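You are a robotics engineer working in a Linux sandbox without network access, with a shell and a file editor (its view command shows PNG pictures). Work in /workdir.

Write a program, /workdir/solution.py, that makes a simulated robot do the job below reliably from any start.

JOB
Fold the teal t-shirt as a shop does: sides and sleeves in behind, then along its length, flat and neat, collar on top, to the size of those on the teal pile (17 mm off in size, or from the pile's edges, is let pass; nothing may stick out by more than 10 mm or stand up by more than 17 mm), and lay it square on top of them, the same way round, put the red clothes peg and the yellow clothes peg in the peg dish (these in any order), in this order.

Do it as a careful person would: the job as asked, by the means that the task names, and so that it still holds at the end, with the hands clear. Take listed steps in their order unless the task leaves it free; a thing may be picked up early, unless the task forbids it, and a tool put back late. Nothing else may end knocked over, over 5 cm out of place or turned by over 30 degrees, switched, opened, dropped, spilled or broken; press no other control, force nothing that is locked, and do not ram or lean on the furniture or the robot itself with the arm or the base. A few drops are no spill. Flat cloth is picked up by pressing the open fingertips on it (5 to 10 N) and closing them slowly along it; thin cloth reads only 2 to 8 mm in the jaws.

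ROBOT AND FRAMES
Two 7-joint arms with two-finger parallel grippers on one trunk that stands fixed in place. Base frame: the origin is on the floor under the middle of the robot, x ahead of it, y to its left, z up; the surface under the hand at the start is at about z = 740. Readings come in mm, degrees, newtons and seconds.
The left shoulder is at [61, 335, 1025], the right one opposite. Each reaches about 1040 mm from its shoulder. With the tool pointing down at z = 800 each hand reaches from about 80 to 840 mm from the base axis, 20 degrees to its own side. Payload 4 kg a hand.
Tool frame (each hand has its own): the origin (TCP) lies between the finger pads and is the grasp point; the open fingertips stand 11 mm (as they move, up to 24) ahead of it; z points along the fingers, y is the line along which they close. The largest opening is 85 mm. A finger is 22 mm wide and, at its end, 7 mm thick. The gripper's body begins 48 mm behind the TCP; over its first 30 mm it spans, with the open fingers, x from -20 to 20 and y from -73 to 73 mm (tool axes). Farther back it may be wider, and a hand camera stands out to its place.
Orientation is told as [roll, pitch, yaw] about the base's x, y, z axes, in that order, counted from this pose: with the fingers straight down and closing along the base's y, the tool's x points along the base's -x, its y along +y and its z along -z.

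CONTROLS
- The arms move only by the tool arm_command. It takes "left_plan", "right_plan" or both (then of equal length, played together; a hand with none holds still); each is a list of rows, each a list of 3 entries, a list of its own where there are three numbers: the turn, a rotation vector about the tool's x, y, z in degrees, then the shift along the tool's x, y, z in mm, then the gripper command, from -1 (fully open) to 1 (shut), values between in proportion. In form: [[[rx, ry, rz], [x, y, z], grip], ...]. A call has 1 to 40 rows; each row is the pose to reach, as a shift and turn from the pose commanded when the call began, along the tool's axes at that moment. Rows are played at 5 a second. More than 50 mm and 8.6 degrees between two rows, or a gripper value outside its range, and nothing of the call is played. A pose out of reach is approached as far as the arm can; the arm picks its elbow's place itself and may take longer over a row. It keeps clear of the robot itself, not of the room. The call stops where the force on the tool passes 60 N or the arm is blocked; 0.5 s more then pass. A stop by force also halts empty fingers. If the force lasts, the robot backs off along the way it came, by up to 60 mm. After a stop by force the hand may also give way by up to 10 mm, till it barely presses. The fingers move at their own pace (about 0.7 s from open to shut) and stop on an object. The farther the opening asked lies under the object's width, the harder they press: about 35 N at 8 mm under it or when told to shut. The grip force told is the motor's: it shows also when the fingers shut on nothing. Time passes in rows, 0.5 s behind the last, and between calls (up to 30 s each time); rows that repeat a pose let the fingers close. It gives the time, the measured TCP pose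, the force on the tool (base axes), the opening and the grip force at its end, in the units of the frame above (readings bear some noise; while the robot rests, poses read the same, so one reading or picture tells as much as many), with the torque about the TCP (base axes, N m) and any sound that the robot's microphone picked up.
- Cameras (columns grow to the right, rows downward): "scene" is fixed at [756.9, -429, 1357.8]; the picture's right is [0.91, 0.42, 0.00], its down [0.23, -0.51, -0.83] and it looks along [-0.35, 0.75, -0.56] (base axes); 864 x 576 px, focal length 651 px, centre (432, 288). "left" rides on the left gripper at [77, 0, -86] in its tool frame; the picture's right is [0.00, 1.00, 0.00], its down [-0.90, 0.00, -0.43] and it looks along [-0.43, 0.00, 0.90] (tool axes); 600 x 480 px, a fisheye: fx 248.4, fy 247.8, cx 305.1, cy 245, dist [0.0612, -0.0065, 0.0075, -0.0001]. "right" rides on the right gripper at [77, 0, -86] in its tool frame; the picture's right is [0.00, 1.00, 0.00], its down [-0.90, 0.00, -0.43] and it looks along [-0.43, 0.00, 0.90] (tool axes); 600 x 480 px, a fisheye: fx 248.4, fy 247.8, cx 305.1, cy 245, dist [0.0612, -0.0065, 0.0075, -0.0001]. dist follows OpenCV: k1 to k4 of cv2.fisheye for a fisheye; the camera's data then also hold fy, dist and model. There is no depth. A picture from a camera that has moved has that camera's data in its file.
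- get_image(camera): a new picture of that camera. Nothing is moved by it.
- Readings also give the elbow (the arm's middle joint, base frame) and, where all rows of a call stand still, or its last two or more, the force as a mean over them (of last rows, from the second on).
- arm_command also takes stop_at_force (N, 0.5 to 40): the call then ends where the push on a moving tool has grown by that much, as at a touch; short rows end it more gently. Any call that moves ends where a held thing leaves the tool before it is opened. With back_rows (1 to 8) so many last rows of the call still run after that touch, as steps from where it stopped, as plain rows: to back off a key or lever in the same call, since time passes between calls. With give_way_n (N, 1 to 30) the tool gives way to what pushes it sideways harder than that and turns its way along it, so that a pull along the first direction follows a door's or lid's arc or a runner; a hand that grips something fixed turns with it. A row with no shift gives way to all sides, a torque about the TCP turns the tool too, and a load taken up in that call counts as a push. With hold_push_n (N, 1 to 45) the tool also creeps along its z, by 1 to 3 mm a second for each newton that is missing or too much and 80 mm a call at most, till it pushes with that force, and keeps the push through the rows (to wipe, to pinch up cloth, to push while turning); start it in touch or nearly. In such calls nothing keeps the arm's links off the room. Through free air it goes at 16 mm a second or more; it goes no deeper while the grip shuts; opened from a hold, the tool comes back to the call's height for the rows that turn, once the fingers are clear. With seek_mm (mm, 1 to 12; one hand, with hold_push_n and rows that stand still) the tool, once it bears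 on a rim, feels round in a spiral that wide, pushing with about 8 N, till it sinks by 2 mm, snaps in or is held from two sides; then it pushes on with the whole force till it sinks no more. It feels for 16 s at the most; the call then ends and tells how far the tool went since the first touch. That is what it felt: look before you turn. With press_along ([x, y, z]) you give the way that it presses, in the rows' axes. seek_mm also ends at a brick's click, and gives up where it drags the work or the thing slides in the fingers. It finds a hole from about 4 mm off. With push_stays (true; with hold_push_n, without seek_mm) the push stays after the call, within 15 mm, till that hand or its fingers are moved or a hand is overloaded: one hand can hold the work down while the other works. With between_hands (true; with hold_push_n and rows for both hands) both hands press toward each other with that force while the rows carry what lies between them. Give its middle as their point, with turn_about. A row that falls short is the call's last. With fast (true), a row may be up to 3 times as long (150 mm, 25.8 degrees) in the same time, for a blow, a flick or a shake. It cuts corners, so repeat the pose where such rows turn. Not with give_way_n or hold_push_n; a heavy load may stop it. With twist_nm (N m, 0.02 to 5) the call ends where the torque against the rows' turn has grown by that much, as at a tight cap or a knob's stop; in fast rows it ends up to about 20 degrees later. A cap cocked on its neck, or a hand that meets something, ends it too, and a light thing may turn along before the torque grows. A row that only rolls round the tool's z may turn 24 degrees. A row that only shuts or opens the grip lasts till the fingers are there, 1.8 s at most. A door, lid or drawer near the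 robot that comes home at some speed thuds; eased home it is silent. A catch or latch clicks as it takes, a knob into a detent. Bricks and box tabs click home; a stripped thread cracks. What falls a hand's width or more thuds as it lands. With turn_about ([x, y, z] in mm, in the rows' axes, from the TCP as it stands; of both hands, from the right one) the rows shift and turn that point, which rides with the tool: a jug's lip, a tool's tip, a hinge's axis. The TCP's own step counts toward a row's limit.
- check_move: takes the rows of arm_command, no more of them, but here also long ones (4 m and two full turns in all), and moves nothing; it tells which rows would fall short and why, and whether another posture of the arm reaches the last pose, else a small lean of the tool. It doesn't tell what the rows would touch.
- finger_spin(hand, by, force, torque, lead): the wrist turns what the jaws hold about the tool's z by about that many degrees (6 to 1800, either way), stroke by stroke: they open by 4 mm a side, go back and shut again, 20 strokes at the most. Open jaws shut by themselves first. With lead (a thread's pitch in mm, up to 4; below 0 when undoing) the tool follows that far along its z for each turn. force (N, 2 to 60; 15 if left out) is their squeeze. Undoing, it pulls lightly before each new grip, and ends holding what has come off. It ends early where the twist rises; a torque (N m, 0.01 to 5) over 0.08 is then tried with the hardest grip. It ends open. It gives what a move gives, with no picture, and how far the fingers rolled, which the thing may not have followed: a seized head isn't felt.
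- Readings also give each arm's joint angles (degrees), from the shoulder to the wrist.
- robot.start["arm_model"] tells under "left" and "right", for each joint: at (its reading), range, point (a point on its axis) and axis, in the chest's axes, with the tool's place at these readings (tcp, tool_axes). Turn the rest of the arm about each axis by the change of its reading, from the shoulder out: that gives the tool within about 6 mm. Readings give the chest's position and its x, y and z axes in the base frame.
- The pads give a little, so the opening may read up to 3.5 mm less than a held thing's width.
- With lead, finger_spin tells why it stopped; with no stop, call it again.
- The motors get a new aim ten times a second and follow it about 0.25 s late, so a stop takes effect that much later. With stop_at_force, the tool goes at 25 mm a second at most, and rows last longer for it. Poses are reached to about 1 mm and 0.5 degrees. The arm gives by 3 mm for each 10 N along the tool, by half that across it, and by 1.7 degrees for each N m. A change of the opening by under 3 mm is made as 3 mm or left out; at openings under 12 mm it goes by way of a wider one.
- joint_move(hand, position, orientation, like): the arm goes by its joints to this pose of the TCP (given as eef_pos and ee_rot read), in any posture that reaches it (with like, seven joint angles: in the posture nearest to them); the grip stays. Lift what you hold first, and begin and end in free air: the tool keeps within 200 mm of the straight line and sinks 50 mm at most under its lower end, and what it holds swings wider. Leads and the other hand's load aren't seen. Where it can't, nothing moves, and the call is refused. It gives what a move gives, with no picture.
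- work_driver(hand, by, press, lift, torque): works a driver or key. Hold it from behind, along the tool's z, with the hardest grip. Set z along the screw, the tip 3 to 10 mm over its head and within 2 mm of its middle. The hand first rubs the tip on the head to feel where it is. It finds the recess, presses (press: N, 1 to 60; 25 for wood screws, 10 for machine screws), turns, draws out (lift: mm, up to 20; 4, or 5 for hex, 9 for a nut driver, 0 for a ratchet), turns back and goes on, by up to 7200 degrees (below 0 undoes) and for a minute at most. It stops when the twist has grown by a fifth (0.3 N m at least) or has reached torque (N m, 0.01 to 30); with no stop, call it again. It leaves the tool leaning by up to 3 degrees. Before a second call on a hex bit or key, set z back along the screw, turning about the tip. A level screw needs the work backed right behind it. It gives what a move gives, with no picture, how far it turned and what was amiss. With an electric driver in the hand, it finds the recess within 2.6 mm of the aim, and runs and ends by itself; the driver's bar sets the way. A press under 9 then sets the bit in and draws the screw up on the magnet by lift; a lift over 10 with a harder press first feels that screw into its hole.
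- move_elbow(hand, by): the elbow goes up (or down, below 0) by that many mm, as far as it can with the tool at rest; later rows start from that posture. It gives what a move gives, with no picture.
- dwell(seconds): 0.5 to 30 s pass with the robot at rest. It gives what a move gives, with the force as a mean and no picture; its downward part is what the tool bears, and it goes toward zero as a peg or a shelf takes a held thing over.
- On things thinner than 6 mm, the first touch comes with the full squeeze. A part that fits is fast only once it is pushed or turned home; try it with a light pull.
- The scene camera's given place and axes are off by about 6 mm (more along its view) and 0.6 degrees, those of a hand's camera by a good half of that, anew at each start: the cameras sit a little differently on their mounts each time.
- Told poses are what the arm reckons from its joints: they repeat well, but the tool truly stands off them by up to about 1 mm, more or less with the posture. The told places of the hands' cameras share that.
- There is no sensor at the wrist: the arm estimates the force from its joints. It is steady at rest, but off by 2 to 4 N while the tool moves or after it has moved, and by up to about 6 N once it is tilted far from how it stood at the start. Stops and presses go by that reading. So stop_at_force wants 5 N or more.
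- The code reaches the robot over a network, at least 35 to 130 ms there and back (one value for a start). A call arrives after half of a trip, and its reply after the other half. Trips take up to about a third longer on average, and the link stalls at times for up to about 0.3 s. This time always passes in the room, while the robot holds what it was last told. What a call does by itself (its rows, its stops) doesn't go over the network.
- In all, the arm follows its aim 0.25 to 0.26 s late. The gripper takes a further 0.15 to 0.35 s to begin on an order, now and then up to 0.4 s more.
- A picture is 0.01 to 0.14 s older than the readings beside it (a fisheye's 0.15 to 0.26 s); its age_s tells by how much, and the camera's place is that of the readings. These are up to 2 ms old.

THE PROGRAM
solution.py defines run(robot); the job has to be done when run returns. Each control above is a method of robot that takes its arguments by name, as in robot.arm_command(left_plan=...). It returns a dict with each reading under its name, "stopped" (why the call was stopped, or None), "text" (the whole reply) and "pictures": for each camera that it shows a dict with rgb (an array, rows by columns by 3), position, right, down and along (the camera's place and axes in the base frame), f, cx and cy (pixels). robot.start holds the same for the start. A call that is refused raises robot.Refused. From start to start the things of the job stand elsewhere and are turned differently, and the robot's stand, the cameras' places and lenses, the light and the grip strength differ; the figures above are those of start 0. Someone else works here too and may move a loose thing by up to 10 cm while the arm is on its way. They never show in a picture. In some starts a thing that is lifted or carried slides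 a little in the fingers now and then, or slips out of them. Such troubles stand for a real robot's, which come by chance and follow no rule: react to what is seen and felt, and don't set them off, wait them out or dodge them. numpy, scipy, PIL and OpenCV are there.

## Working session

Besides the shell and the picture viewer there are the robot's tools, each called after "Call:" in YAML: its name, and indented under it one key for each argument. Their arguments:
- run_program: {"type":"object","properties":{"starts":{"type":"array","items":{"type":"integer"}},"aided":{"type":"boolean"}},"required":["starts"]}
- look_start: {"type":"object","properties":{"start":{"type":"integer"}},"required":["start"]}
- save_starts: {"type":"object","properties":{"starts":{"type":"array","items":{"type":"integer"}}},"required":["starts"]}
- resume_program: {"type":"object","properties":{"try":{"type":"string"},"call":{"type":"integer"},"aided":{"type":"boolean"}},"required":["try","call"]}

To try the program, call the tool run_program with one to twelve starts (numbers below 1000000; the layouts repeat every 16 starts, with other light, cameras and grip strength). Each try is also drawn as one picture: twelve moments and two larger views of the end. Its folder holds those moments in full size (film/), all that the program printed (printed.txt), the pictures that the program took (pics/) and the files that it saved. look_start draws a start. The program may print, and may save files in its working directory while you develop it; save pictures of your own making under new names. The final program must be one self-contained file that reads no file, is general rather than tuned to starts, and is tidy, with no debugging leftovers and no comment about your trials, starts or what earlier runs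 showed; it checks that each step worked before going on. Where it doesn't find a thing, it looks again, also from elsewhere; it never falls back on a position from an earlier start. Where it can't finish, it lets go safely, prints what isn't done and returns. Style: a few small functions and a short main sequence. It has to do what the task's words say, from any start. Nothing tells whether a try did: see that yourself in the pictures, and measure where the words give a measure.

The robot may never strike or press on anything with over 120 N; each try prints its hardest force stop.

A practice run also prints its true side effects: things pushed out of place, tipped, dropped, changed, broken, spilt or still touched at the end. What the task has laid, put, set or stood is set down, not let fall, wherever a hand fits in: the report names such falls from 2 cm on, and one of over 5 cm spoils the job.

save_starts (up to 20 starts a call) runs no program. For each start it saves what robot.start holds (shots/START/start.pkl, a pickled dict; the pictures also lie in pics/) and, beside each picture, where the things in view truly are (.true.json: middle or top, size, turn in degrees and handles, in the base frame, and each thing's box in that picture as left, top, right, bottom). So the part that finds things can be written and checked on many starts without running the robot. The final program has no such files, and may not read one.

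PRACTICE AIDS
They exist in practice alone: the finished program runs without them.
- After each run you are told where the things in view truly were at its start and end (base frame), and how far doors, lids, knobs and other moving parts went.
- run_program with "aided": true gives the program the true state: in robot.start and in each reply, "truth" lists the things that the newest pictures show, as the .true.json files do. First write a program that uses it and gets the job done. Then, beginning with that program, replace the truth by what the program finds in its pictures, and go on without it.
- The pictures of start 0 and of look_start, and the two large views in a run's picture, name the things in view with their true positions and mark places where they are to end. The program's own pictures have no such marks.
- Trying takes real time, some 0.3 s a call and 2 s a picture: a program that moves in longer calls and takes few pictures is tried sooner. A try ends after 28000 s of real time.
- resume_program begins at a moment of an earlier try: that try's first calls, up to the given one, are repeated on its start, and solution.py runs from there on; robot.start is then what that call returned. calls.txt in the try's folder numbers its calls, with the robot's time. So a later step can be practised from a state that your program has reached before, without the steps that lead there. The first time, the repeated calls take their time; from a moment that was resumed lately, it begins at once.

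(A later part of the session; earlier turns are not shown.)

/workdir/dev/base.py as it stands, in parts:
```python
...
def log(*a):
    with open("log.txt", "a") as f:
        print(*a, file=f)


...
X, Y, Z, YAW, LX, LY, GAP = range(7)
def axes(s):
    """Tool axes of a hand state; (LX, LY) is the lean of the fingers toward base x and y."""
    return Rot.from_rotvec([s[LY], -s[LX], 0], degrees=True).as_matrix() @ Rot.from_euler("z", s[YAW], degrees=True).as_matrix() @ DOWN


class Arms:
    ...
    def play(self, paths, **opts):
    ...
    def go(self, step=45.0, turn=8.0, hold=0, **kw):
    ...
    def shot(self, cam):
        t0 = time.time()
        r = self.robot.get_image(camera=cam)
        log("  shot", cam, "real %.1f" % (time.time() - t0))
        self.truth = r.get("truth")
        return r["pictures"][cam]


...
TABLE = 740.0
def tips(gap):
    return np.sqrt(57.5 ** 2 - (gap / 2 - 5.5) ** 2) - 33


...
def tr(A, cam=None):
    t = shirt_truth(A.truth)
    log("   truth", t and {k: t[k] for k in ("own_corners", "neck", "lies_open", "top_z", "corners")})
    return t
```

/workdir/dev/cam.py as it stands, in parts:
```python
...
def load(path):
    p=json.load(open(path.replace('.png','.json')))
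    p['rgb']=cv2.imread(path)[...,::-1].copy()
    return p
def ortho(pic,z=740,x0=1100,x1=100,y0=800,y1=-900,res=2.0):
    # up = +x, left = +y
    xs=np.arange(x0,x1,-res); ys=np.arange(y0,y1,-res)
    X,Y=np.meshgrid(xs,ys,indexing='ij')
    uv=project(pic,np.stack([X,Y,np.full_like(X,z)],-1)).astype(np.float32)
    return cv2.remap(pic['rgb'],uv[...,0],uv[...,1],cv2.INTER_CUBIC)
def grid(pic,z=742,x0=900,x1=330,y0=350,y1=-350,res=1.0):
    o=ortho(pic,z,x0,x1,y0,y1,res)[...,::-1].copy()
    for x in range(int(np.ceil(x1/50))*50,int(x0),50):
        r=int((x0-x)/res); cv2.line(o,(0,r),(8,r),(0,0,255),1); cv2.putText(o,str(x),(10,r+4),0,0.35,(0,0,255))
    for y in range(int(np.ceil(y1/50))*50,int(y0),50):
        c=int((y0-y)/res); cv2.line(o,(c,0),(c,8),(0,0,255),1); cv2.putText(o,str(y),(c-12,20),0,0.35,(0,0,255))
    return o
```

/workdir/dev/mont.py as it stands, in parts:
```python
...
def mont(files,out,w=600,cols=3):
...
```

View /workdir/pics/m.png

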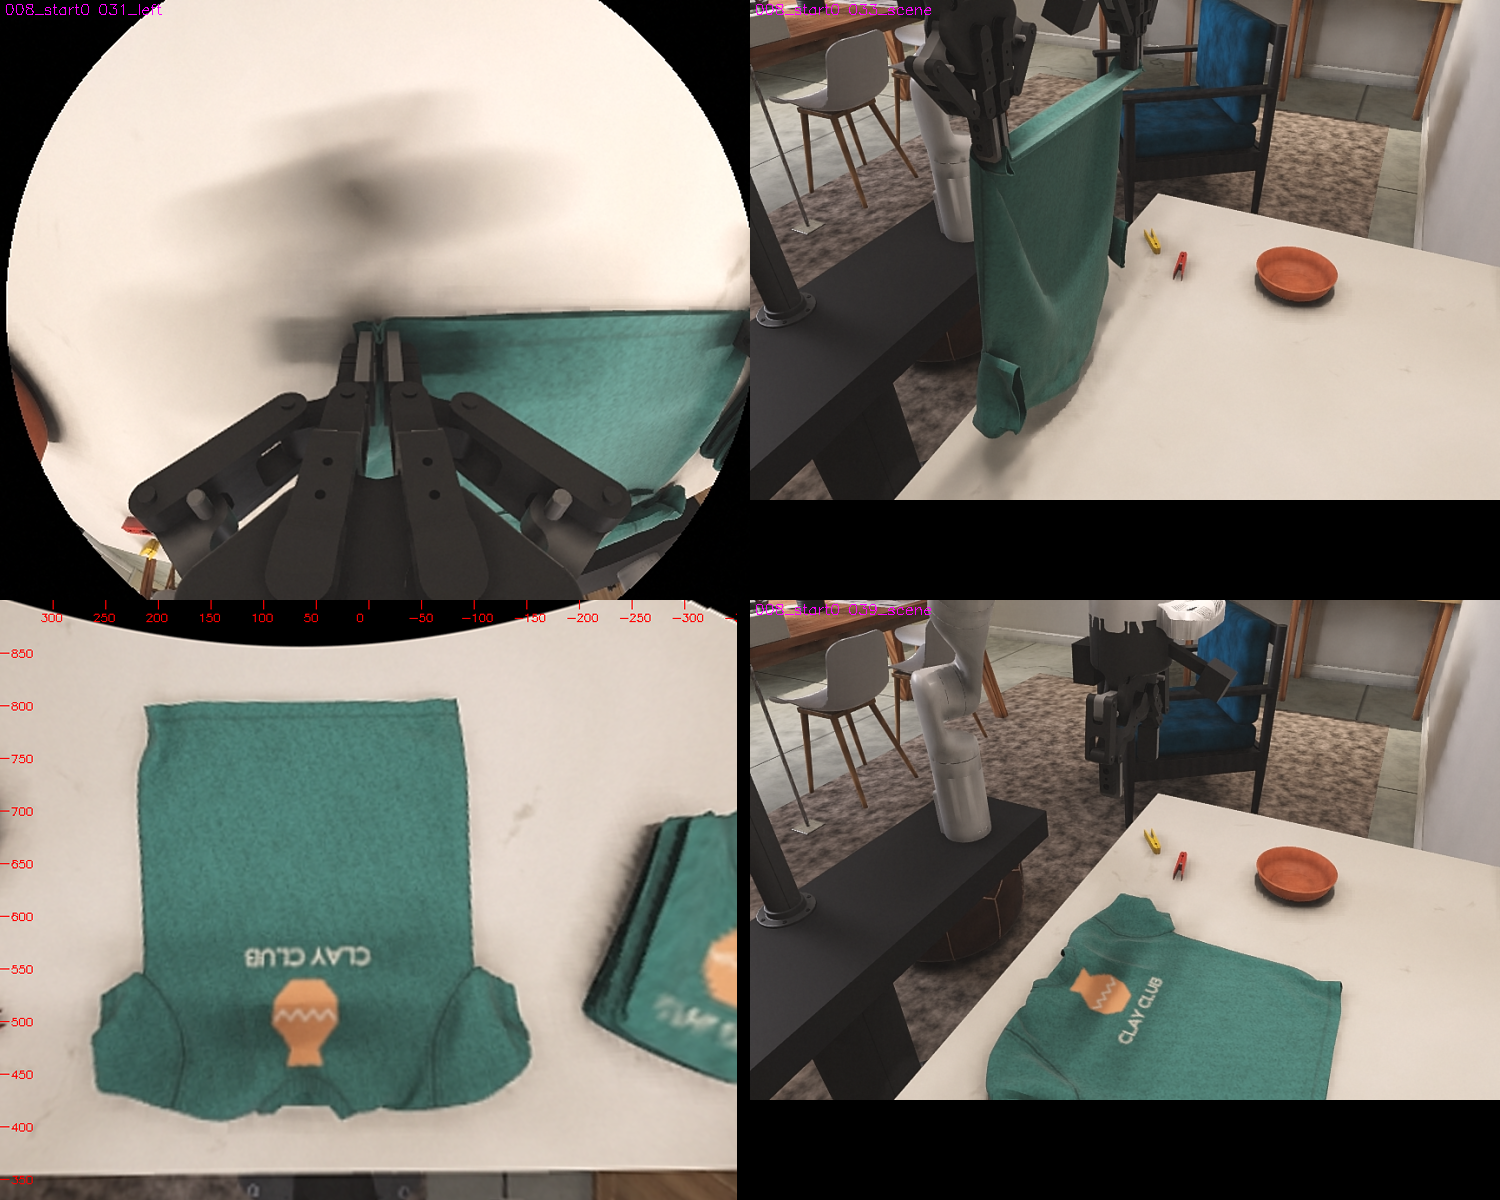

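```bash
cd /workdir; cat >> dev/base.py <<'EOF'


def pinch2(A, spots, gap=30, press=0.5):
    A.go(**{h: [dict(xy=xy, z=TABLE + tips(gap) + 35, yaw=yaw, gap=gap, lean=[0, 0])] for h, (xy, yaw) in spots.items()})
    paths = {}
    for h in spots:
        s = A.state[h].copy()
        path = []
        for dz, g in ((10, gap), (2, gap), (0, gap), (0, gap), (0, 0), (0, 0)):
            s = s.copy(); s[GAP] = g; s[Z] = TABLE + tips(g) - press + dz; path.append(s)
        paths[h] = path
    return A.play(paths)


def arc(A, goals, rise=0.4, end=8, n=8):
    paths = {}
    for h, xy in goals.items():
        s = A.state[h].copy(); a = s[:2].copy(); d = np.asarray(xy) - a
        path = []
        for t in np.linspace(0, np.pi, n + 1)[1:]:
            s = s.copy(); s[:2] = a + d * (1 - np.cos(t)) / 2
            s[Z] = TABLE + 24 + end * t / np.pi + rise * np.linalg.norm(d) * np.sin(t); path.append(s)
        paths[h] = path
    return A.play(paths)


def release(A, hands, away, gap=24):
    paths = {}
    for h in hands:
        s = A.state[h].copy(); s[GAP] = gap
        u = s.copy(); u[:2] += np.asarray(away) * 12; u[Z] += 10
        v = u.copy(); v[Z] += 45
        paths[h] = [s, u, v]
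    return A.play(paths)


def top(A, h="left", p=(560, 60, 1080)):
    A.go(**{h: dict(p=p, yaw=180, gap=85, lean=[0, 0])})
    A.shot(h); return tr(A)
EOF
cat > dev/e5.py <<'EOF'

def run(robot):
    A = Arms(robot)
    A.go(left=dict(p=[485, 248, 850], gap=30))
    pinch2(A, {"left": ([485, 248], 180)})
    A.shot("left")
    arc(A, {"left": [485, 2 * 154 - 248 + 12]})
    A.shot("scene")
    release(A, ["left"], [0, -1])
    top(A); A.shot("scene")
    A.go(left=dict(p=[760, 205, 850], gap=30))
    pinch2(A, {"left": ([760, 205], 180)})
    A.shot("left")
    arc(A, {"left": [760, 2 * 154 - 205 + 5]})
    A.shot("scene")
    release(A, ["left"], [0, -1])
    top(A); A.shot("scene")
    A.go(left=dict(p=[480, -100, 900], gap=30), right=dict(p=[680, -250, 900], gap=30))
    pinch2(A, {"left": ([485, -135], 180), "right": ([720, -85], 180)})
    A.shot("right")
    arc(A, {"left": [485, -68 + 135 - 12], "right": [720, -68 + 85 - 5]})
    A.shot("scene")
    release(A, ["left", "right"], [0, 1])
    A.go(left=dict(p=[480, 100, 900]), right=dict(p=[500, -350, 900]))
    top(A); A.shot("scene")
EOF
cat dev/base.py dev/e5.py > solution.py; cat > dev/show.py <<'EOF'
import sys,glob,re; sys.path.insert(0,'/workdir/dev')
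from cam import *; from mont import mont
def show(run,first=0,w=450,cols=4,**g):
    out=[]
    for f in sorted(glob.glob(f'runs/{run}/pics/*.png')):
        if int(f.split('/')[-1][:3])<first: continue
        p=load(f)
        if 'dist' in p and p['position'][2]>1050 and p['along'][2]<-0.85: out.append(grid(p,**g))
        elif 'dist' in p: out.append(cv2.imread(f)[80:400,100:500])
        else: out.append(f)
    mont(out,'pics/m.png',w,cols)
if __name__=='__main__': show(sys.argv[1],int(sys.argv[2]),int(sys.argv[3]),int(sys.argv[4]))
EOF
tail -1 runs/008_start0/calls.txt
```

```text
28 69.1 s get_image
```

Call:
resume_program:
  try: "008_start0"
  call: 28
  aided: true

```text
start 0: the program crashed; ended at 108 s after 23 calls; force stops 0; side effects: none; picture: runs/009_start0/film.png
truly, at the start (base frame, mm): teal t-shirt middle [601.0, -22.0, 766.0], its own corners (two of the hem, then the upper outer ends) [[615.0, -34.0, 741.0], [604.0, 31.0, 741.0], [597.0, 73.0, 745.0], [636.0, -114.0, 741.0]], the middle of its top edge [642.0, 86.0, 741.0], 24% lying open; clothes peg middle [497.0, 387.0, 747.0], turned -79.0 degrees; dish top [694.0, 419.0, 747.0], turned -52.0 degrees; clothes peg middle [419.0, 441.0, 747.0], turned 128.0 degrees
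truly, at the end (base frame, mm): teal t-shirt middle [582.0, 35.0, 747.0], its own corners (two of the hem, then the upper outer ends) [[812.0, -89.0, 746.0], [760.0, 113.0, 755.0], [474.0, 82.0, 762.0], [464.0, -140.0, 750.0]], the middle of its top edge [447.0, 67.0, 742.0], 69% lying open; clothes peg middle [497.0, 387.0, 747.0], turned -79.0 degrees; dish top [694.0, 419.0, 747.0], turned -52.0 degrees; clothes peg middle [419.0, 441.0, 747.0], turned 128.0 degrees; folded teal t-shirt middle [571.0, -326.0, 792.0], turned -113.0 degrees; folded teal t-shirt middle [576.0, -321.0, 771.0], turned -112.0 degrees; folded teal t-shirt middle [568.0, -323.0, 750.0], turned -115.0 degrees
Traceback (most recent call last):
  File "solution.py", line 190, in run
    pinch2(A, {"left": ([485, -135], 180), "right": ([720, -85], 180)})
    ~~~~~~^^^^^^^^^^^^^^^^^^^^^^^^^^^^^^^^^^^^^^^^^^^^^^^^^^^^^^^^^^^^^
  File "solution.py", line 144, in pinch2
    return A.play(paths)
           ~~~~~~^^^^^^^
  File "solution.py", line 52, in play
    self.last = self.robot.arm_command(**plans, **opts)
                ~~~~~~~~~~~~~~~~~~~~~~^^^^^^^^^^^^^^^^^
Refused: row 1 steps farther than a row can; nothing moved
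```

```bash
cd /workdir; grep -v shot runs/009_start0/log.txt | cut -c1-170 | awk 'NR<7 || NR>16'; python3 dev/show.py 009_start0 40 450 4
```

```text
  72.1 left rows 8 at [484.7, 247.5, 851.9, 180.0, 0.0, 0.2, 29.5] err 2.0 F [-1.2, 0.4, -1.4] j [10, 31, -1, 105, 1, 44, -12] real 2.4
  73.2 left rows 2 at [484.5, 247.5, 799.9, 180.0, -0.1, 0.2, 29.5] err 1.4 F [-1.1, 1.1, -0.4] j [10, 36, -1, 108, 1, 36, -12] real 1.0
  75.6 left rows 6 at [486.1, 246.2, 767.4, 179.9, 0.2, -0.0, 3.2] err 4.2 F [0.1, 0.9, 3.2] j [10, 40, -1, 109, 1, 31, -12] real 11.6
  78.6 left rows 8 at [484.7, 72.1, 772.8, 179.9, 0.1, -0.0, 3.2] err 0.9 F [1.1, 0.8, 1.3] j [31, 45, 0, 96, 0, 40, -31] real 16.2
  80.3 left rows 3 at [483.8, 59.7, 827.8, 179.9, 0.2, -0.0, 24.5] err 1.5 F [-0.3, 2.0, -1.8] j [33, 40, 0, 92, 0, 48, -32] real 8.8
  82.1 left rows 6 at [559.9, 59.8, 1079.3, 180.0, -0.3, 0.2, 85.2] err 0.7 F [-0.4, 1.5, -0.8] j [29, 38, 1, 47, -1, 96, -28] real 5.9
  103.6 right rows 8 at [678.2, -249.2, 900.1, 180.0, -0.1, -0.0, 29.2] err 2.0 F [-3.3, -1.6, -0.5] j [22, 52, 36, 57, -28, 78, 8] real 2.5
  107.7 left rows 5 at [481.1, -103.5, 891.6, 180.2, 0.0, 0.0, 30.5] err 98.2 F [1.0, 2.3, -1.0] j [47, 47, 4, 63, -3, 70, -44] real 2.7
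  107.7 right rows 5 at [686.1, -216.4, 879.7, 180.1, -0.2, -0.1, 29.2] err 158.0 F [-0.2, -0.1, -0.3] j [-8, 63, -56, 52, 48, 84, -33] real 2.7
     > left hand out of reach, approached as far as the arm can: row 1 (row 1: the arm would meet the other arm; short by 12.0 mm and 0.0 degrees)
```

View /workdir/pics/m.png

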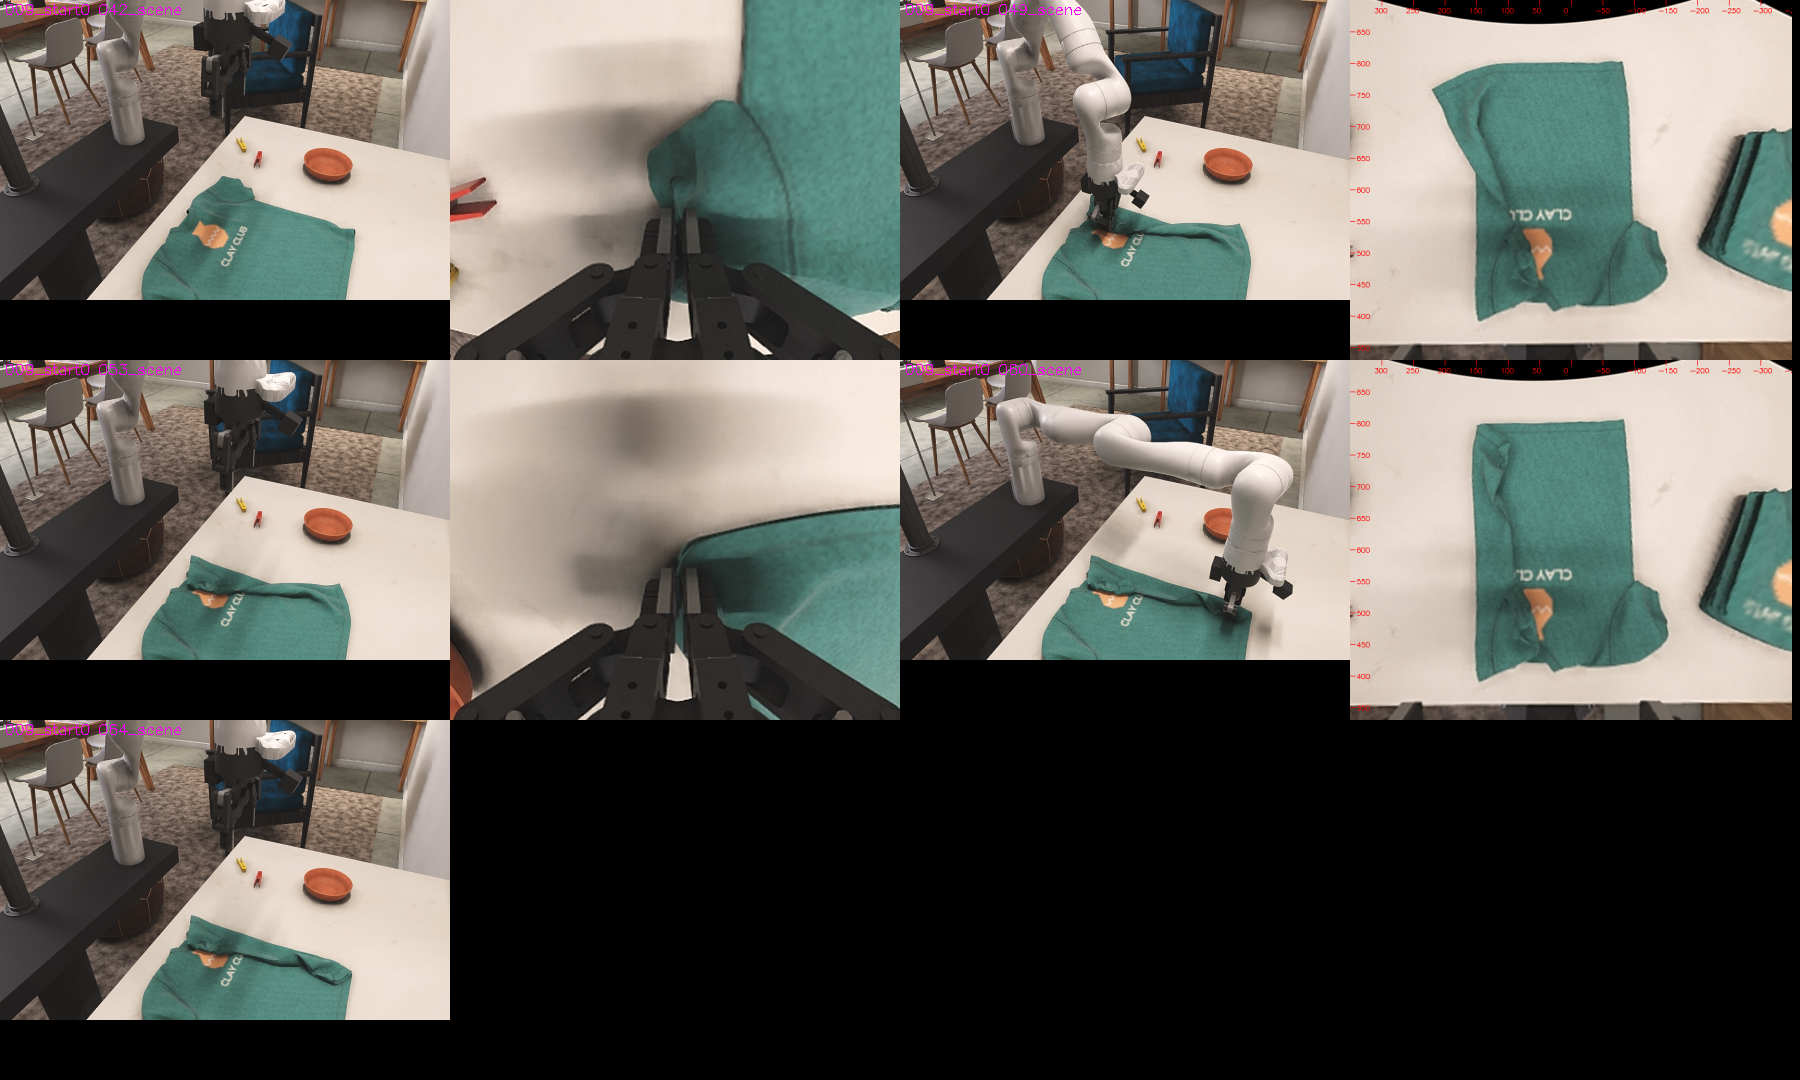

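```bash
cd /workdir; cat > dev/layouts.py <<'EOF'
import sys; sys.path.insert(0,'dev')
from cam import *
ims=[]
for i in range(16):
    p=load(f'shots/{i}/pics/000_right.png'); q=load(f'shots/{i}/pics/000_left.png')
    o=ortho(p,790,1100,150,700,-950,4)[...,::-1].copy()
    ol=ortho(q,760,1100,150,700,-950,4)[...,::-1].copy()
    dark=o.astype(int).sum(2)<200
    o[dark]=ol[dark]
    def px(x,y): return (int((700-y)/4),int((1100-x)/4))
    for y,c in ((335,(255,0,0)),(-335,(0,0,255))): cv2.circle(o,px(60,y),735//4,c,1)
    cv2.line(o,px(1100,0),px(150,0),(0,0,0),1)
    for x in (400,600,800): cv2.line(o,px(x,700),px(x,650),(0,255,255),1)
    cv2.putText(o,str(i),(5,20),0,0.7,(255,0,255),2)
    ims.append(o)
cv2.imwrite('pics/m.png',np.vstack([np.hstack(ims[r*4:r*4+4]) for r in range(4)]))
EOF
python3 dev/layouts.py
```

```text
(no output)
```

View /workdir/pics/m.png

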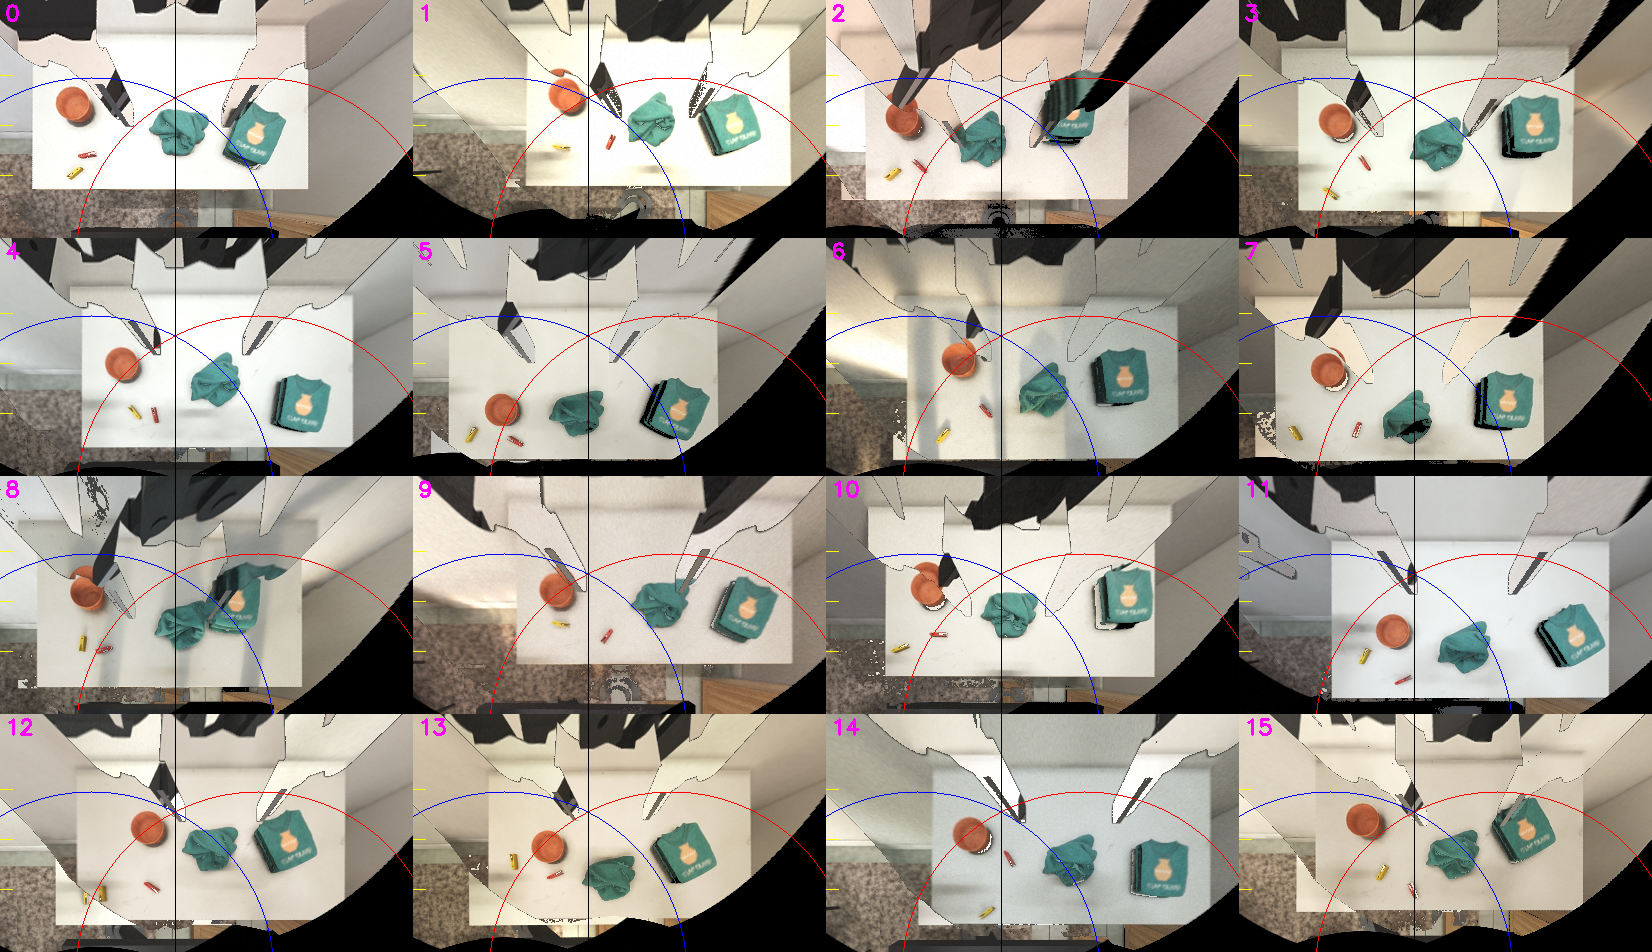

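```bash
cd /workdir; cat >> dev/base.py <<'EOF'


def variant(tag):
    import os
    for i in range(100):
        try:
            os.mkdir("/tmp/var_%s_%d" % (tag, i))
            log("variant", i, time.time())
            return i
        except FileExistsError:
            pass
EOF
cat > dev/e6.py <<'EOF'

def run(robot):
    V = variant("e6")
    A = Arms(robot)
    A.shot("left")
    s = tr(A)
    r, l = np.array(s["own_corners"][0][:2]), np.array(s["own_corners"][1][:2])
    u = (l - r) / np.linalg.norm(l - r); v = np.array([-u[1], u[0]])
    yaw = 180 + np.degrees(np.arctan2(-u[0], u[1]))
    A.go(left=dict(xy=l, z=900, gap=30), right=dict(xy=r, z=900, gap=30))
    pinch2(A, {"left": (l - 16 * u + 14 * v, yaw), "right": (r + 16 * u + 14 * v, yaw)}, gap=28, press=0)
    w = 146; yc = 60
    def both(x, z, lean=0, **k):
        return dict(p=[x, yc + w, z], lean=[lean, 0], yaw=180, **k), dict(p=[x, yc - w, z], lean=[lean, 0], yaw=180, **k)
    def go(*ws, **k):
        A.go(left=[w[0] for w in ws], right=[w[1] for w in ws], **k)
    go(both(620, 950), both(480, 1260, 20), hold=2)
    if V == 0:
        go(both(480, 1330, 20), both(480, 1230, 20), both(480, 1330, 20), both(480, 1230, 20), both(480, 1330, 20), both(480, 1230, 20), fast=True, step=140)
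    go(both(340, 1220, 20), hold=3)
    A.shot("scene"); tr(A)
    go(both(370, 1185, 20), both(720, 820, 20), both(790, 772, 25))
    go(both(790, 772, 25, gap=30), both(790, 772, 25, gap=30), both(800, 850, 25))
    A.go(left=dict(p=[540, 60, 1100], gap=85, lean=[0, 0]), right=dict(p=[400, -400, 1000], lean=[0, 0]))
    A.shot("left"); tr(A)
    log(time.time())
EOF
cat dev/base.py dev/e6.py > solution.py
```

```text
(no output)
```

Call:
resume_program:
  try: "008_start0"
  call: 28
  aided: true

```text
start 0: the program crashed; ended at 75 s after 4 calls; force stops 0; side effects: none; picture: runs/010_start0/film.png
truly, at the start (base frame, mm): teal t-shirt middle [601.0, -22.0, 766.0], its own corners (two of the hem, then the upper outer ends) [[615.0, -34.0, 741.0], [604.0, 31.0, 741.0], [597.0, 73.0, 745.0], [636.0, -114.0, 741.0]], the middle of its top edge [642.0, 86.0, 741.0], 24% lying open; clothes peg middle [497.0, 387.0, 747.0], turned -79.0 degrees; dish top [694.0, 419.0, 747.0], turned -52.0 degrees; clothes peg middle [419.0, 441.0, 747.0], turned 128.0 degrees
truly, at the end (base frame, mm): teal t-shirt middle [583.0, 58.0, 746.0], its own corners (two of the hem, then the upper outer ends) [[811.0, -90.0, 742.0], [804.0, 209.0, 743.0], [470.0, 242.0, 741.0], [464.0, -140.0, 750.0]], the middle of its top edge [447.0, 64.0, 742.0], 88% lying open; clothes peg middle [497.0, 387.0, 747.0], turned -79.0 degrees; dish top [694.0, 419.0, 747.0], turned -52.0 degrees; clothes peg middle [419.0, 441.0, 747.0], turned 128.0 degrees; folded teal t-shirt middle [571.0, -326.0, 792.0], turned -113.0 degrees; folded teal t-shirt middle [576.0, -321.0, 771.0], turned -112.0 degrees; peg dish middle [694.0, 419.0, 761.0], turned -52.0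 degrees; folded teal t-shirt middle [568.0, -323.0, 750.0], turned -115.0 degrees
Traceback (most recent call last):
  File "solution.py", line 193, in run
    pinch2(A, {"left": (l - 16 * u + 14 * v, yaw), "right": (r + 16 * u + 14 * v, yaw)}, gap=28, press=0)
    ~~~~~~^^^^^^^^^^^^^^^^^^^^^^^^^^^^^^^^^^^^^^^^^^^^^^^^^^^^^^^^^^^^^^^^^^^^^^^^^^^^^^^^^^^^^^^^^^^^^^^
  File "solution.py", line 144, in pinch2
    return A.play(paths)
           ~~~~~~^^^^^^^
  File "solution.py", line 52, in play
    self.last = self.robot.arm_command(**plans, **opts)
                ~~~~~~~~~~~~~~~~~~~~~~^^^^^^^^^^^^^^^^^
Refused: row 1 steps farther than a row can; nothing moved
```

Call:
resume_program:
  try: "008_start0"
  call: 28
  aided: true

```text
start 0: the program crashed; ended at 75 s after 4 calls; force stops 0; side effects: none; picture: runs/011_start0/film.png
truly, at the start (base frame, mm): teal t-shirt middle [601.0, -22.0, 766.0], its own corners (two of the hem, then the upper outer ends) [[615.0, -34.0, 741.0], [604.0, 31.0, 741.0], [597.0, 73.0, 745.0], [636.0, -114.0, 741.0]], the middle of its top edge [642.0, 86.0, 741.0], 24% lying open; clothes peg middle [497.0, 387.0, 747.0], turned -79.0 degrees; dish top [694.0, 419.0, 747.0], turned -52.0 degrees; clothes peg middle [419.0, 441.0, 747.0], turned 128.0 degrees
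truly, at the end (base frame, mm): teal t-shirt middle [583.0, 58.0, 746.0], its own corners (two of the hem, then the upper outer ends) [[811.0, -90.0, 742.0], [804.0, 209.0, 743.0], [470.0, 242.0, 741.0], [464.0, -140.0, 750.0]], the middle of its top edge [447.0, 64.0, 742.0], 88% lying open; clothes peg middle [497.0, 387.0, 747.0], turned -79.0 degrees; dish top [694.0, 419.0, 747.0], turned -52.0 degrees; clothes peg middle [419.0, 441.0, 747.0], turned 128.0 degrees; folded teal t-shirt middle [571.0, -326.0, 792.0], turned -113.0 degrees; folded teal t-shirt middle [576.0, -321.0, 771.0], turned -112.0 degrees; peg dish middle [694.0, 419.0, 761.0], turned -52.0 degrees; folded teal t-shirt middle [568.0, -323.0, 750.0], turned -115.0 degrees
Traceback (most recent call last):
  File "solution.py", line 193, in run
    pinch2(A, {"left": (l - 16 * u + 14 * v, yaw), "right": (r + 16 * u + 14 * v, yaw)}, gap=28, press=0)
    ~~~~~~^^^^^^^^^^^^^^^^^^^^^^^^^^^^^^^^^^^^^^^^^^^^^^^^^^^^^^^^^^^^^^^^^^^^^^^^^^^^^^^^^^^^^^^^^^^^^^^
  File "solution.py", line 144, in pinch2
    return A.play(paths)
           ~~~~~~^^^^^^^
  File "solution.py", line 52, in play
    self.last = self.robot.arm_command(**plans, **opts)
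                ~~~~~~~~~~~~~~~~~~~~~~^^^^^^^^^^^^^^^^^
Refused: row 1 steps farther than a row can; nothing moved
```

```bash
cd /workdir; cat runs/010_start0/log.txt runs/011_start0/log.txt | grep -E "variant|>"; python3 - <<'EOF'
s=open('dev/base.py').read()
a=s.index('def pinch2'); b=s.index('def arc')
s=s[:a]+'''SHOULDER = {"left": np.array([60.0, 333, 1025]), "right": np.array([60.0, -333, 1025])}


def reachable(h, p, lean):
    z = axes([0, 0, 0, 0, lean[0], lean[1]])[:, 2]
    arm = np.asarray(p, float) - 309.5 * z - SHOULDER[h]
    d = np.linalg.norm(arm)
    if not 270 < d < 722:
        return False
    along = arm / d
    up = np.array([0, 0, 1.0]) - along[2] * along
    bend = np.arccos((d * d + 314.4 ** 2 - 420.8 ** 2) / (2 * d * 314.4))
    fore = np.cos(bend) * along - np.sin(bend) * up / np.linalg.norm(up)
    return fore @ z > np.cos(np.radians(111))


def lean_for(h, p, yaw=None):
    out = np.asarray(p[:2], float) - SHOULDER[h][:2]
    way = out / np.linalg.norm(out)
    if yaw is not None:
        way = np.array([np.cos(np.radians(yaw)), np.sin(np.radians(yaw))])
        way *= np.sign(way @ out)
    for a in range(0, 80, 2):
        if reachable(h, p, way * a):
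            return way * a


def tcp_for(tip, lean, gap):
    """TCP that puts the lowest corner of the fingertips at tip."""
    z = axes([0, 0, 0, 0, lean[0], lean[1]])[:, 2]
    return np.asarray(tip, float) - z * tips(gap) + [0, 0, 11 * np.hypot(*z[:2])]


def pinch2(A, spots, gap=30, press=0.5, z=TABLE):
    leans = {h: lean_for(h, [*xy, z + 70], yaw) for h, (xy, yaw) in spots.items()}
    A.go(**{h: [dict(p=tcp_for([*xy, z + 35], leans[h], gap), yaw=yaw, gap=gap, lean=leans[h])] for h, (xy, yaw) in spots.items()})
    paths = {}
    for h in spots:
        s = A.state[h].copy()
        path = []
        for dz, g in ((10, gap), (2, gap), (0, gap), (0, gap), (0, 0), (0, 0)):
            s = s.copy(); s[GAP] = g; s[:3] = tcp_for([*spots[h][0], z - press + dz], leans[h], g); path.append(s)
        paths[h] = path
    return A.play(paths)


'''+s[b:]
open('dev/base.py','w').write(s)
s=open('dev/e6.py').read()
s=s.replace('    A.go(left=dict(xy=l, z=900, gap=30), right=dict(xy=r, z=900, gap=30))\n','    A.go(left=dict(xy=l, z=900, gap=30, lean=[25,0]), right=dict(xy=r, z=900, gap=30, lean=[25,0]))\n').replace('"e6"','"e6b"')
open('dev/e6.py','w').write(s)
EOF
cat dev/base.py dev/e6.py > solution.py
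```

```text
variant 0 1798227680.3453808
     > left hand out of reach, approached as far as the arm can: row 10 (row 10: joint 4 at its end (1 is at the shoulder); short by 27.0 mm and 0.0 degrees)
     > right hand out of reach, approached as far as the arm can: row 1 (row 1: joint 4 at its end (1 is at the shoulder); short by 25.0 mm and 0.0 degrees)
variant 1 1798227716.2324393
     > left hand out of reach, approached as far as the arm can: row 10 (row 10: joint 4 at its end (1 is at the shoulder); short by 27.0 mm and 0.0 degrees)
     > right hand out of reach, approached as far as the arm can: row 1 (row 1: joint 4 at its end (1 is at the shoulder); short by 25.0 mm and 0.0 degrees)
```

Call:
resume_program:
  try: "008_start0"
  call: 28
  aided: true

```text
start 0: the program ran to its end; ended at 103 s after 12 calls; force stops 0; side effects: none; picture: runs/012_start0/film.png
truly, at the start (base frame, mm): teal t-shirt middle [601.0, -22.0, 766.0], its own corners (two of the hem, then the upper outer ends) [[615.0, -34.0, 741.0], [604.0, 31.0, 741.0], [597.0, 73.0, 745.0], [636.0, -114.0, 741.0]], the middle of its top edge [642.0, 86.0, 741.0], 24% lying open; clothes peg middle [497.0, 387.0, 747.0], turned -79.0 degrees; dish top [694.0, 419.0, 747.0], turned -52.0 degrees; clothes peg middle [419.0, 441.0, 747.0], turned 128.0 degrees
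truly, at the end (base frame, mm): teal t-shirt middle [592.0, 62.0, 745.0], its own corners (two of the hem, then the upper outer ends) [[813.0, -104.0, 742.0], [819.0, 214.0, 743.0], [479.0, 228.0, 741.0], [476.0, -107.0, 741.0]], the middle of its top edge [392.0, 67.0, 742.0], 91% lying open; clothes peg middle [497.0, 387.0, 747.0], turned -79.0 degrees; dish top [694.0, 419.0, 747.0], turned -52.0 degrees; clothes peg middle [419.0, 441.0, 747.0], turned 128.0 degrees; folded teal t-shirt middle [571.0, -326.0, 792.0], turned -113.0 degrees; folded teal t-shirt middle [576.0, -321.0, 771.0], turned -112.0 degrees; folded teal t-shirt middle [568.0, -323.0, 750.0], turned -115.0 degrees
```

```bash
cd /workdir; grep -v shot runs/012_start0/log.txt | cut -c1-190 | grep -v "right rows" | tail -12; python3 dev/show.py 012_start0 43 800 2
```

```text
  73.4 left rows 12 at [803.1, 208.5, 901.4, 180.1, 25.0, -0.2, 30.0] err 1.7 F [2.7, 1.5, -1.8] j [11, 51, 1, 58, 5, 46, -14] real 2.7
  75.2 left rows 3 at [787.0, 191.8, 800.5, 181.1, 5.9, 0.1, 26.8] err 1.4 F [0.6, 2.4, -2.1] j [11, 71, 0, 28, 2, 75, -13] real 0.9
  81.8 left rows 6 at [786.5, 191.4, 766.3, 181.2, 6.0, 0.0, 3.2] err 2.1 F [1.8, 1.9, 1.0] j [11, 73, 0, 30, 2, 71, -13] real 26.4
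  85.6 left rows 16 at [479.0, 203.1, 1261.0, 179.9, 19.9, -0.2, 3.2] err 3.2 F [2.7, -3.8, -0.6] j [18, 6, -4, 64, 8, 92, -20] real 18.1
  90.8 left rows 6 at [478.1, 202.8, 1231.2, 179.8, 19.9, -0.3, 3.2] err 3.9 F [0.9, -1.9, -1.8] j [18, 5, -4, 71, 8, 86, -21] real 22.0
  92.8 left rows 7 at [338.5, 203.3, 1220.9, 179.9, 19.9, -0.2, 3.2] err 3.2 F [2.0, -6.5, -2.6] j [21, -12, -10, 88, 8, 87, -30] real 8.5
   truth {'own_corners': [[364.0, -94.0, 1193.0], [363.0, 214.0, 1197.0], [364.0, 244.0, 878.0], [354.0, -110.0, 872.0]], 'neck': [377.0, 71.0, 807.0], 'lies_open': 0.14, 'top_z': 1217.0, 'c
  96.8 left rows 16 at [787.1, 201.5, 773.4, 179.8, 24.9, -0.6, 3.2] err 5.5 F [1.7, -3.5, -0.2] j [11, 59, -1, 68, 11, 29, -20] real 18.2
  99.6 left rows 4 at [799.0, 205.6, 851.3, 179.8, 24.8, -0.1, 30.5] err 1.7 F [2.0, 2.4, -1.0] j [10, 54, -2, 62, 10, 40, -18] real 6.8
  103.3 left rows 12 at [539.7, 60.0, 1100.7, 180.2, -0.1, -0.0, 85.2] err 0.8 F [2.2, 1.4, -2.4] j [27, 35, -6, 48, 3, 97, -31] real 2.5
   truth {'own_corners': [[813.0, -104.0, 742.0], [819.0, 214.0, 743.0], [479.0, 228.0, 741.0], [476.0, -107.0, 741.0]], 'neck': [392.0, 67.0, 742.0], 'lies_open': 0.91, 'top_z': 770.0, 'cor
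1798227893.4195387
```

View /workdir/pics/m.png

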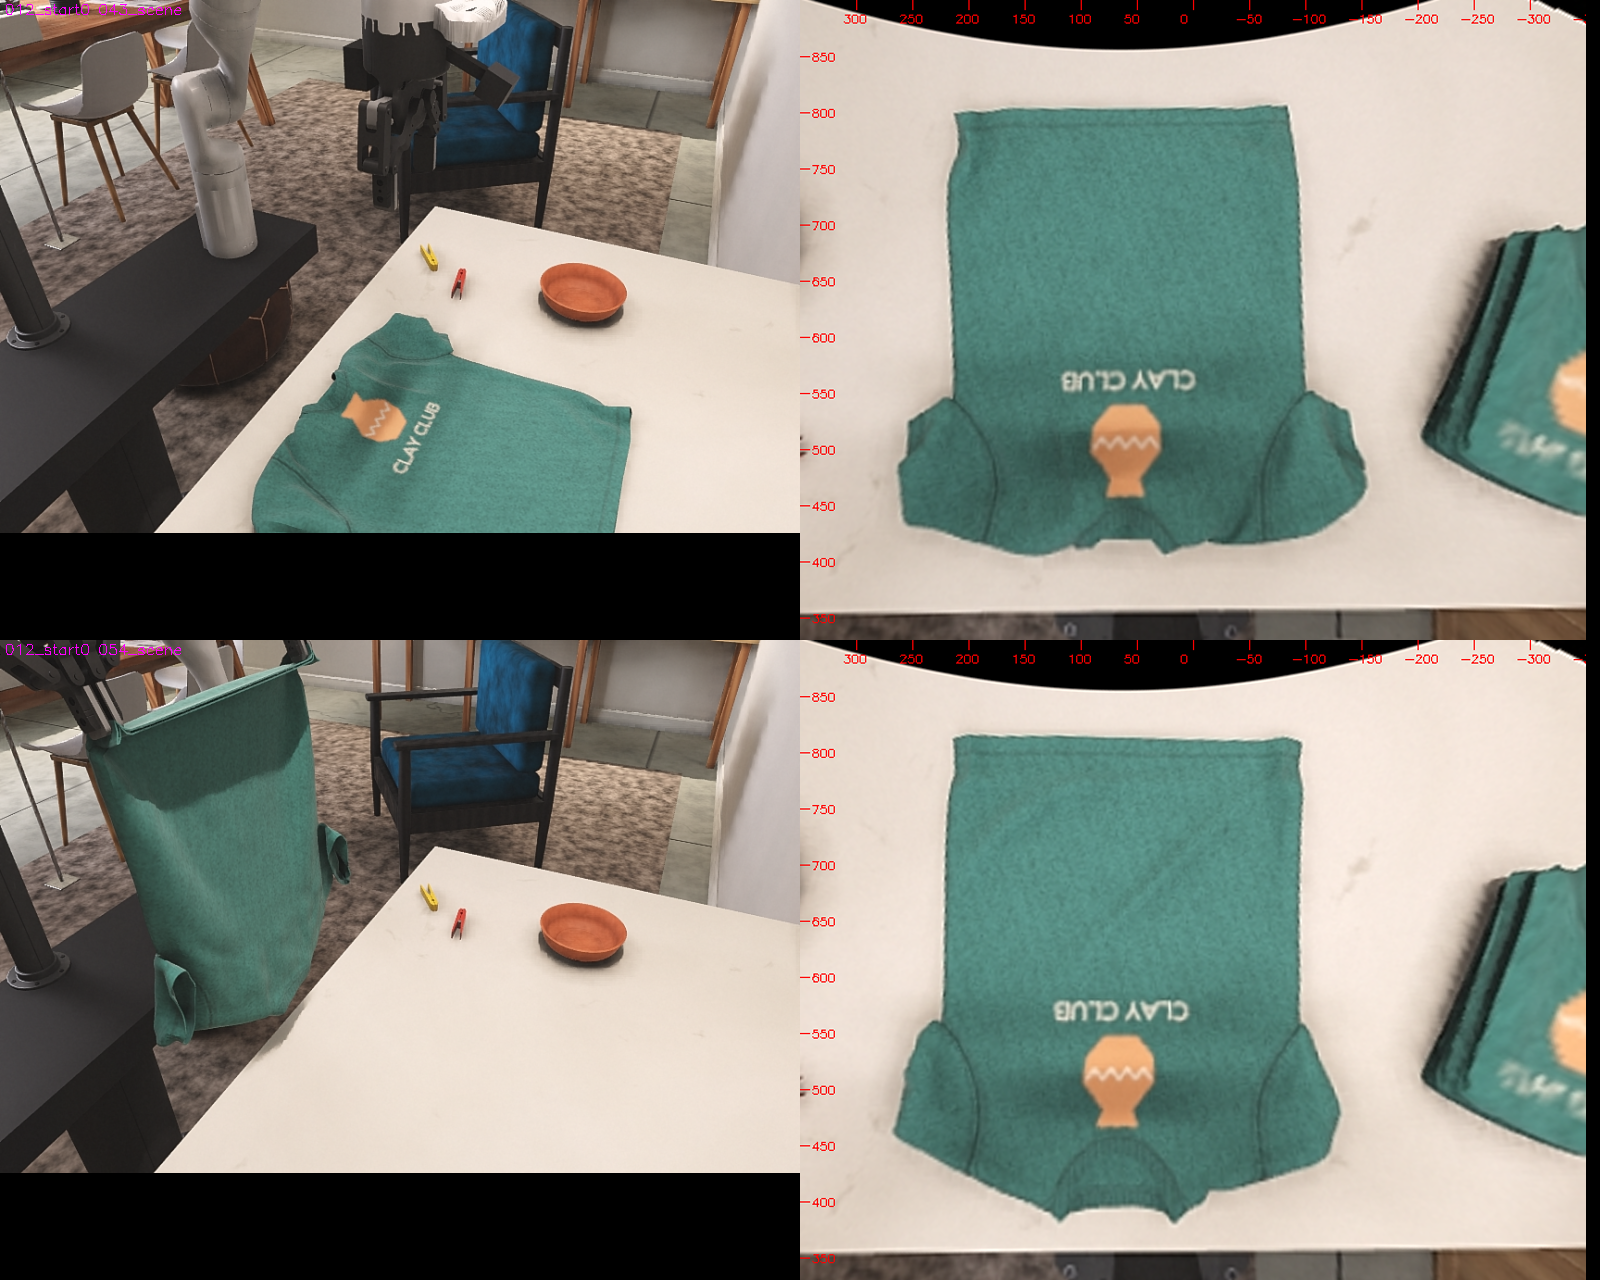

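```bash
cd /workdir; cat > dev/e7.py <<'EOF'

def run(robot):
    A = Arms(robot)
    w = 122; yc = 65
    A.go(left=dict(p=[435, yc + w, 900], gap=28), right=dict(p=[435, yc - w, 900], gap=28))
    pinch2(A, {"left": ([432, yc + w], 180), "right": ([432, yc - w], 180)}, gap=28, press=0)
    A.shot("left")
    w -= 2
    def both(x, z, lean=0, **k):
        return dict(p=[x, yc + w, z], lean=[lean, 0], yaw=180, **k), dict(p=[x, yc - w, z], lean=[lean, 0], yaw=180, **k)
    def go(*ws, **k):
        A.go(left=[w[0] for w in ws], right=[w[1] for w in ws], **k)
    go(both(520, 950, 10), both(700, 1200, 40), both(810, 1170, 50), hold=2)
    A.shot("scene"); tr(A)
    go(both(790, 1130, 45), both(500, 830, 10), both(420, 770, 0))
    go(both(420, 770, 0, gap=28), both(410, 850, 0, gap=28))
    A.go(left=dict(p=[540, 60, 1100], gap=85, lean=[0, 0]), right=dict(p=[400, -400, 1000], lean=[0, 0]))
    A.shot("left"); tr(A)
    A.shot("scene")
EOF
cat dev/base.py dev/e7.py > solution.py
```

```text
(no output)
```

Call:
resume_program:
  try: "012_start0"
  call: 40
  aided: true

```text
start 0: the program ran to its end; ended at 127 s after 11 calls; force stops 0; side effects: none; picture: runs/013_start0/film.png
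truly, at the start (base frame, mm): teal t-shirt middle [601.0, -22.0, 766.0], its own corners (two of the hem, then the upper outer ends) [[615.0, -34.0, 741.0], [604.0, 31.0, 741.0], [597.0, 73.0, 745.0], [636.0, -114.0, 741.0]], the middle of its top edge [642.0, 86.0, 741.0], 24% lying open; clothes peg middle [497.0, 387.0, 747.0], turned -79.0 degrees; dish top [694.0, 419.0, 747.0], turned -52.0 degrees; clothes peg middle [419.0, 441.0, 747.0], turned 128.0 degrees
truly, at the end (base frame, mm): teal t-shirt middle [580.0, 66.0, 745.0], its own corners (two of the hem, then the upper outer ends) [[808.0, -92.0, 749.0], [804.0, 217.0, 753.0], [507.0, 208.0, 743.0], [510.0, -52.0, 741.0]], the middle of its top edge [382.0, 69.0, 742.0], 89% lying open; clothes peg middle [497.0, 387.0, 747.0], turned -79.0 degrees; dish top [694.0, 419.0, 747.0], turned -52.0 degrees; clothes peg middle [419.0, 441.0, 747.0], turned 128.0 degrees; folded teal t-shirt middle [571.0, -326.0, 792.0], turned -113.0 degrees; folded teal t-shirt middle [576.0, -321.0, 771.0], turned -112.0 degrees; folded teal t-shirt middle [568.0, -323.0, 750.0], turned -115.0 degrees
```

```bash
cd /workdir; grep -v shot runs/013_start0/log.txt | cut -c1-190 | grep -E ">|truth"; python3 dev/show.py 013_start0 60 700 2
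```

```text
   truth {'own_corners': [[862.0, -69.0, 808.0], [856.0, 165.0, 809.0], [820.0, 189.0, 1060.0], [820.0, -34.0, 1065.0]], 'neck': [807.0, 69.0, 1123.0], 'lies_open': 0.14, 'top_z': 1177.0, 'c
   truth {'own_corners': [[808.0, -92.0, 749.0], [804.0, 217.0, 753.0], [507.0, 208.0, 743.0], [510.0, -52.0, 741.0]], 'neck': [382.0, 69.0, 742.0], 'lies_open': 0.89, 'top_z': 771.0, 'corne
```

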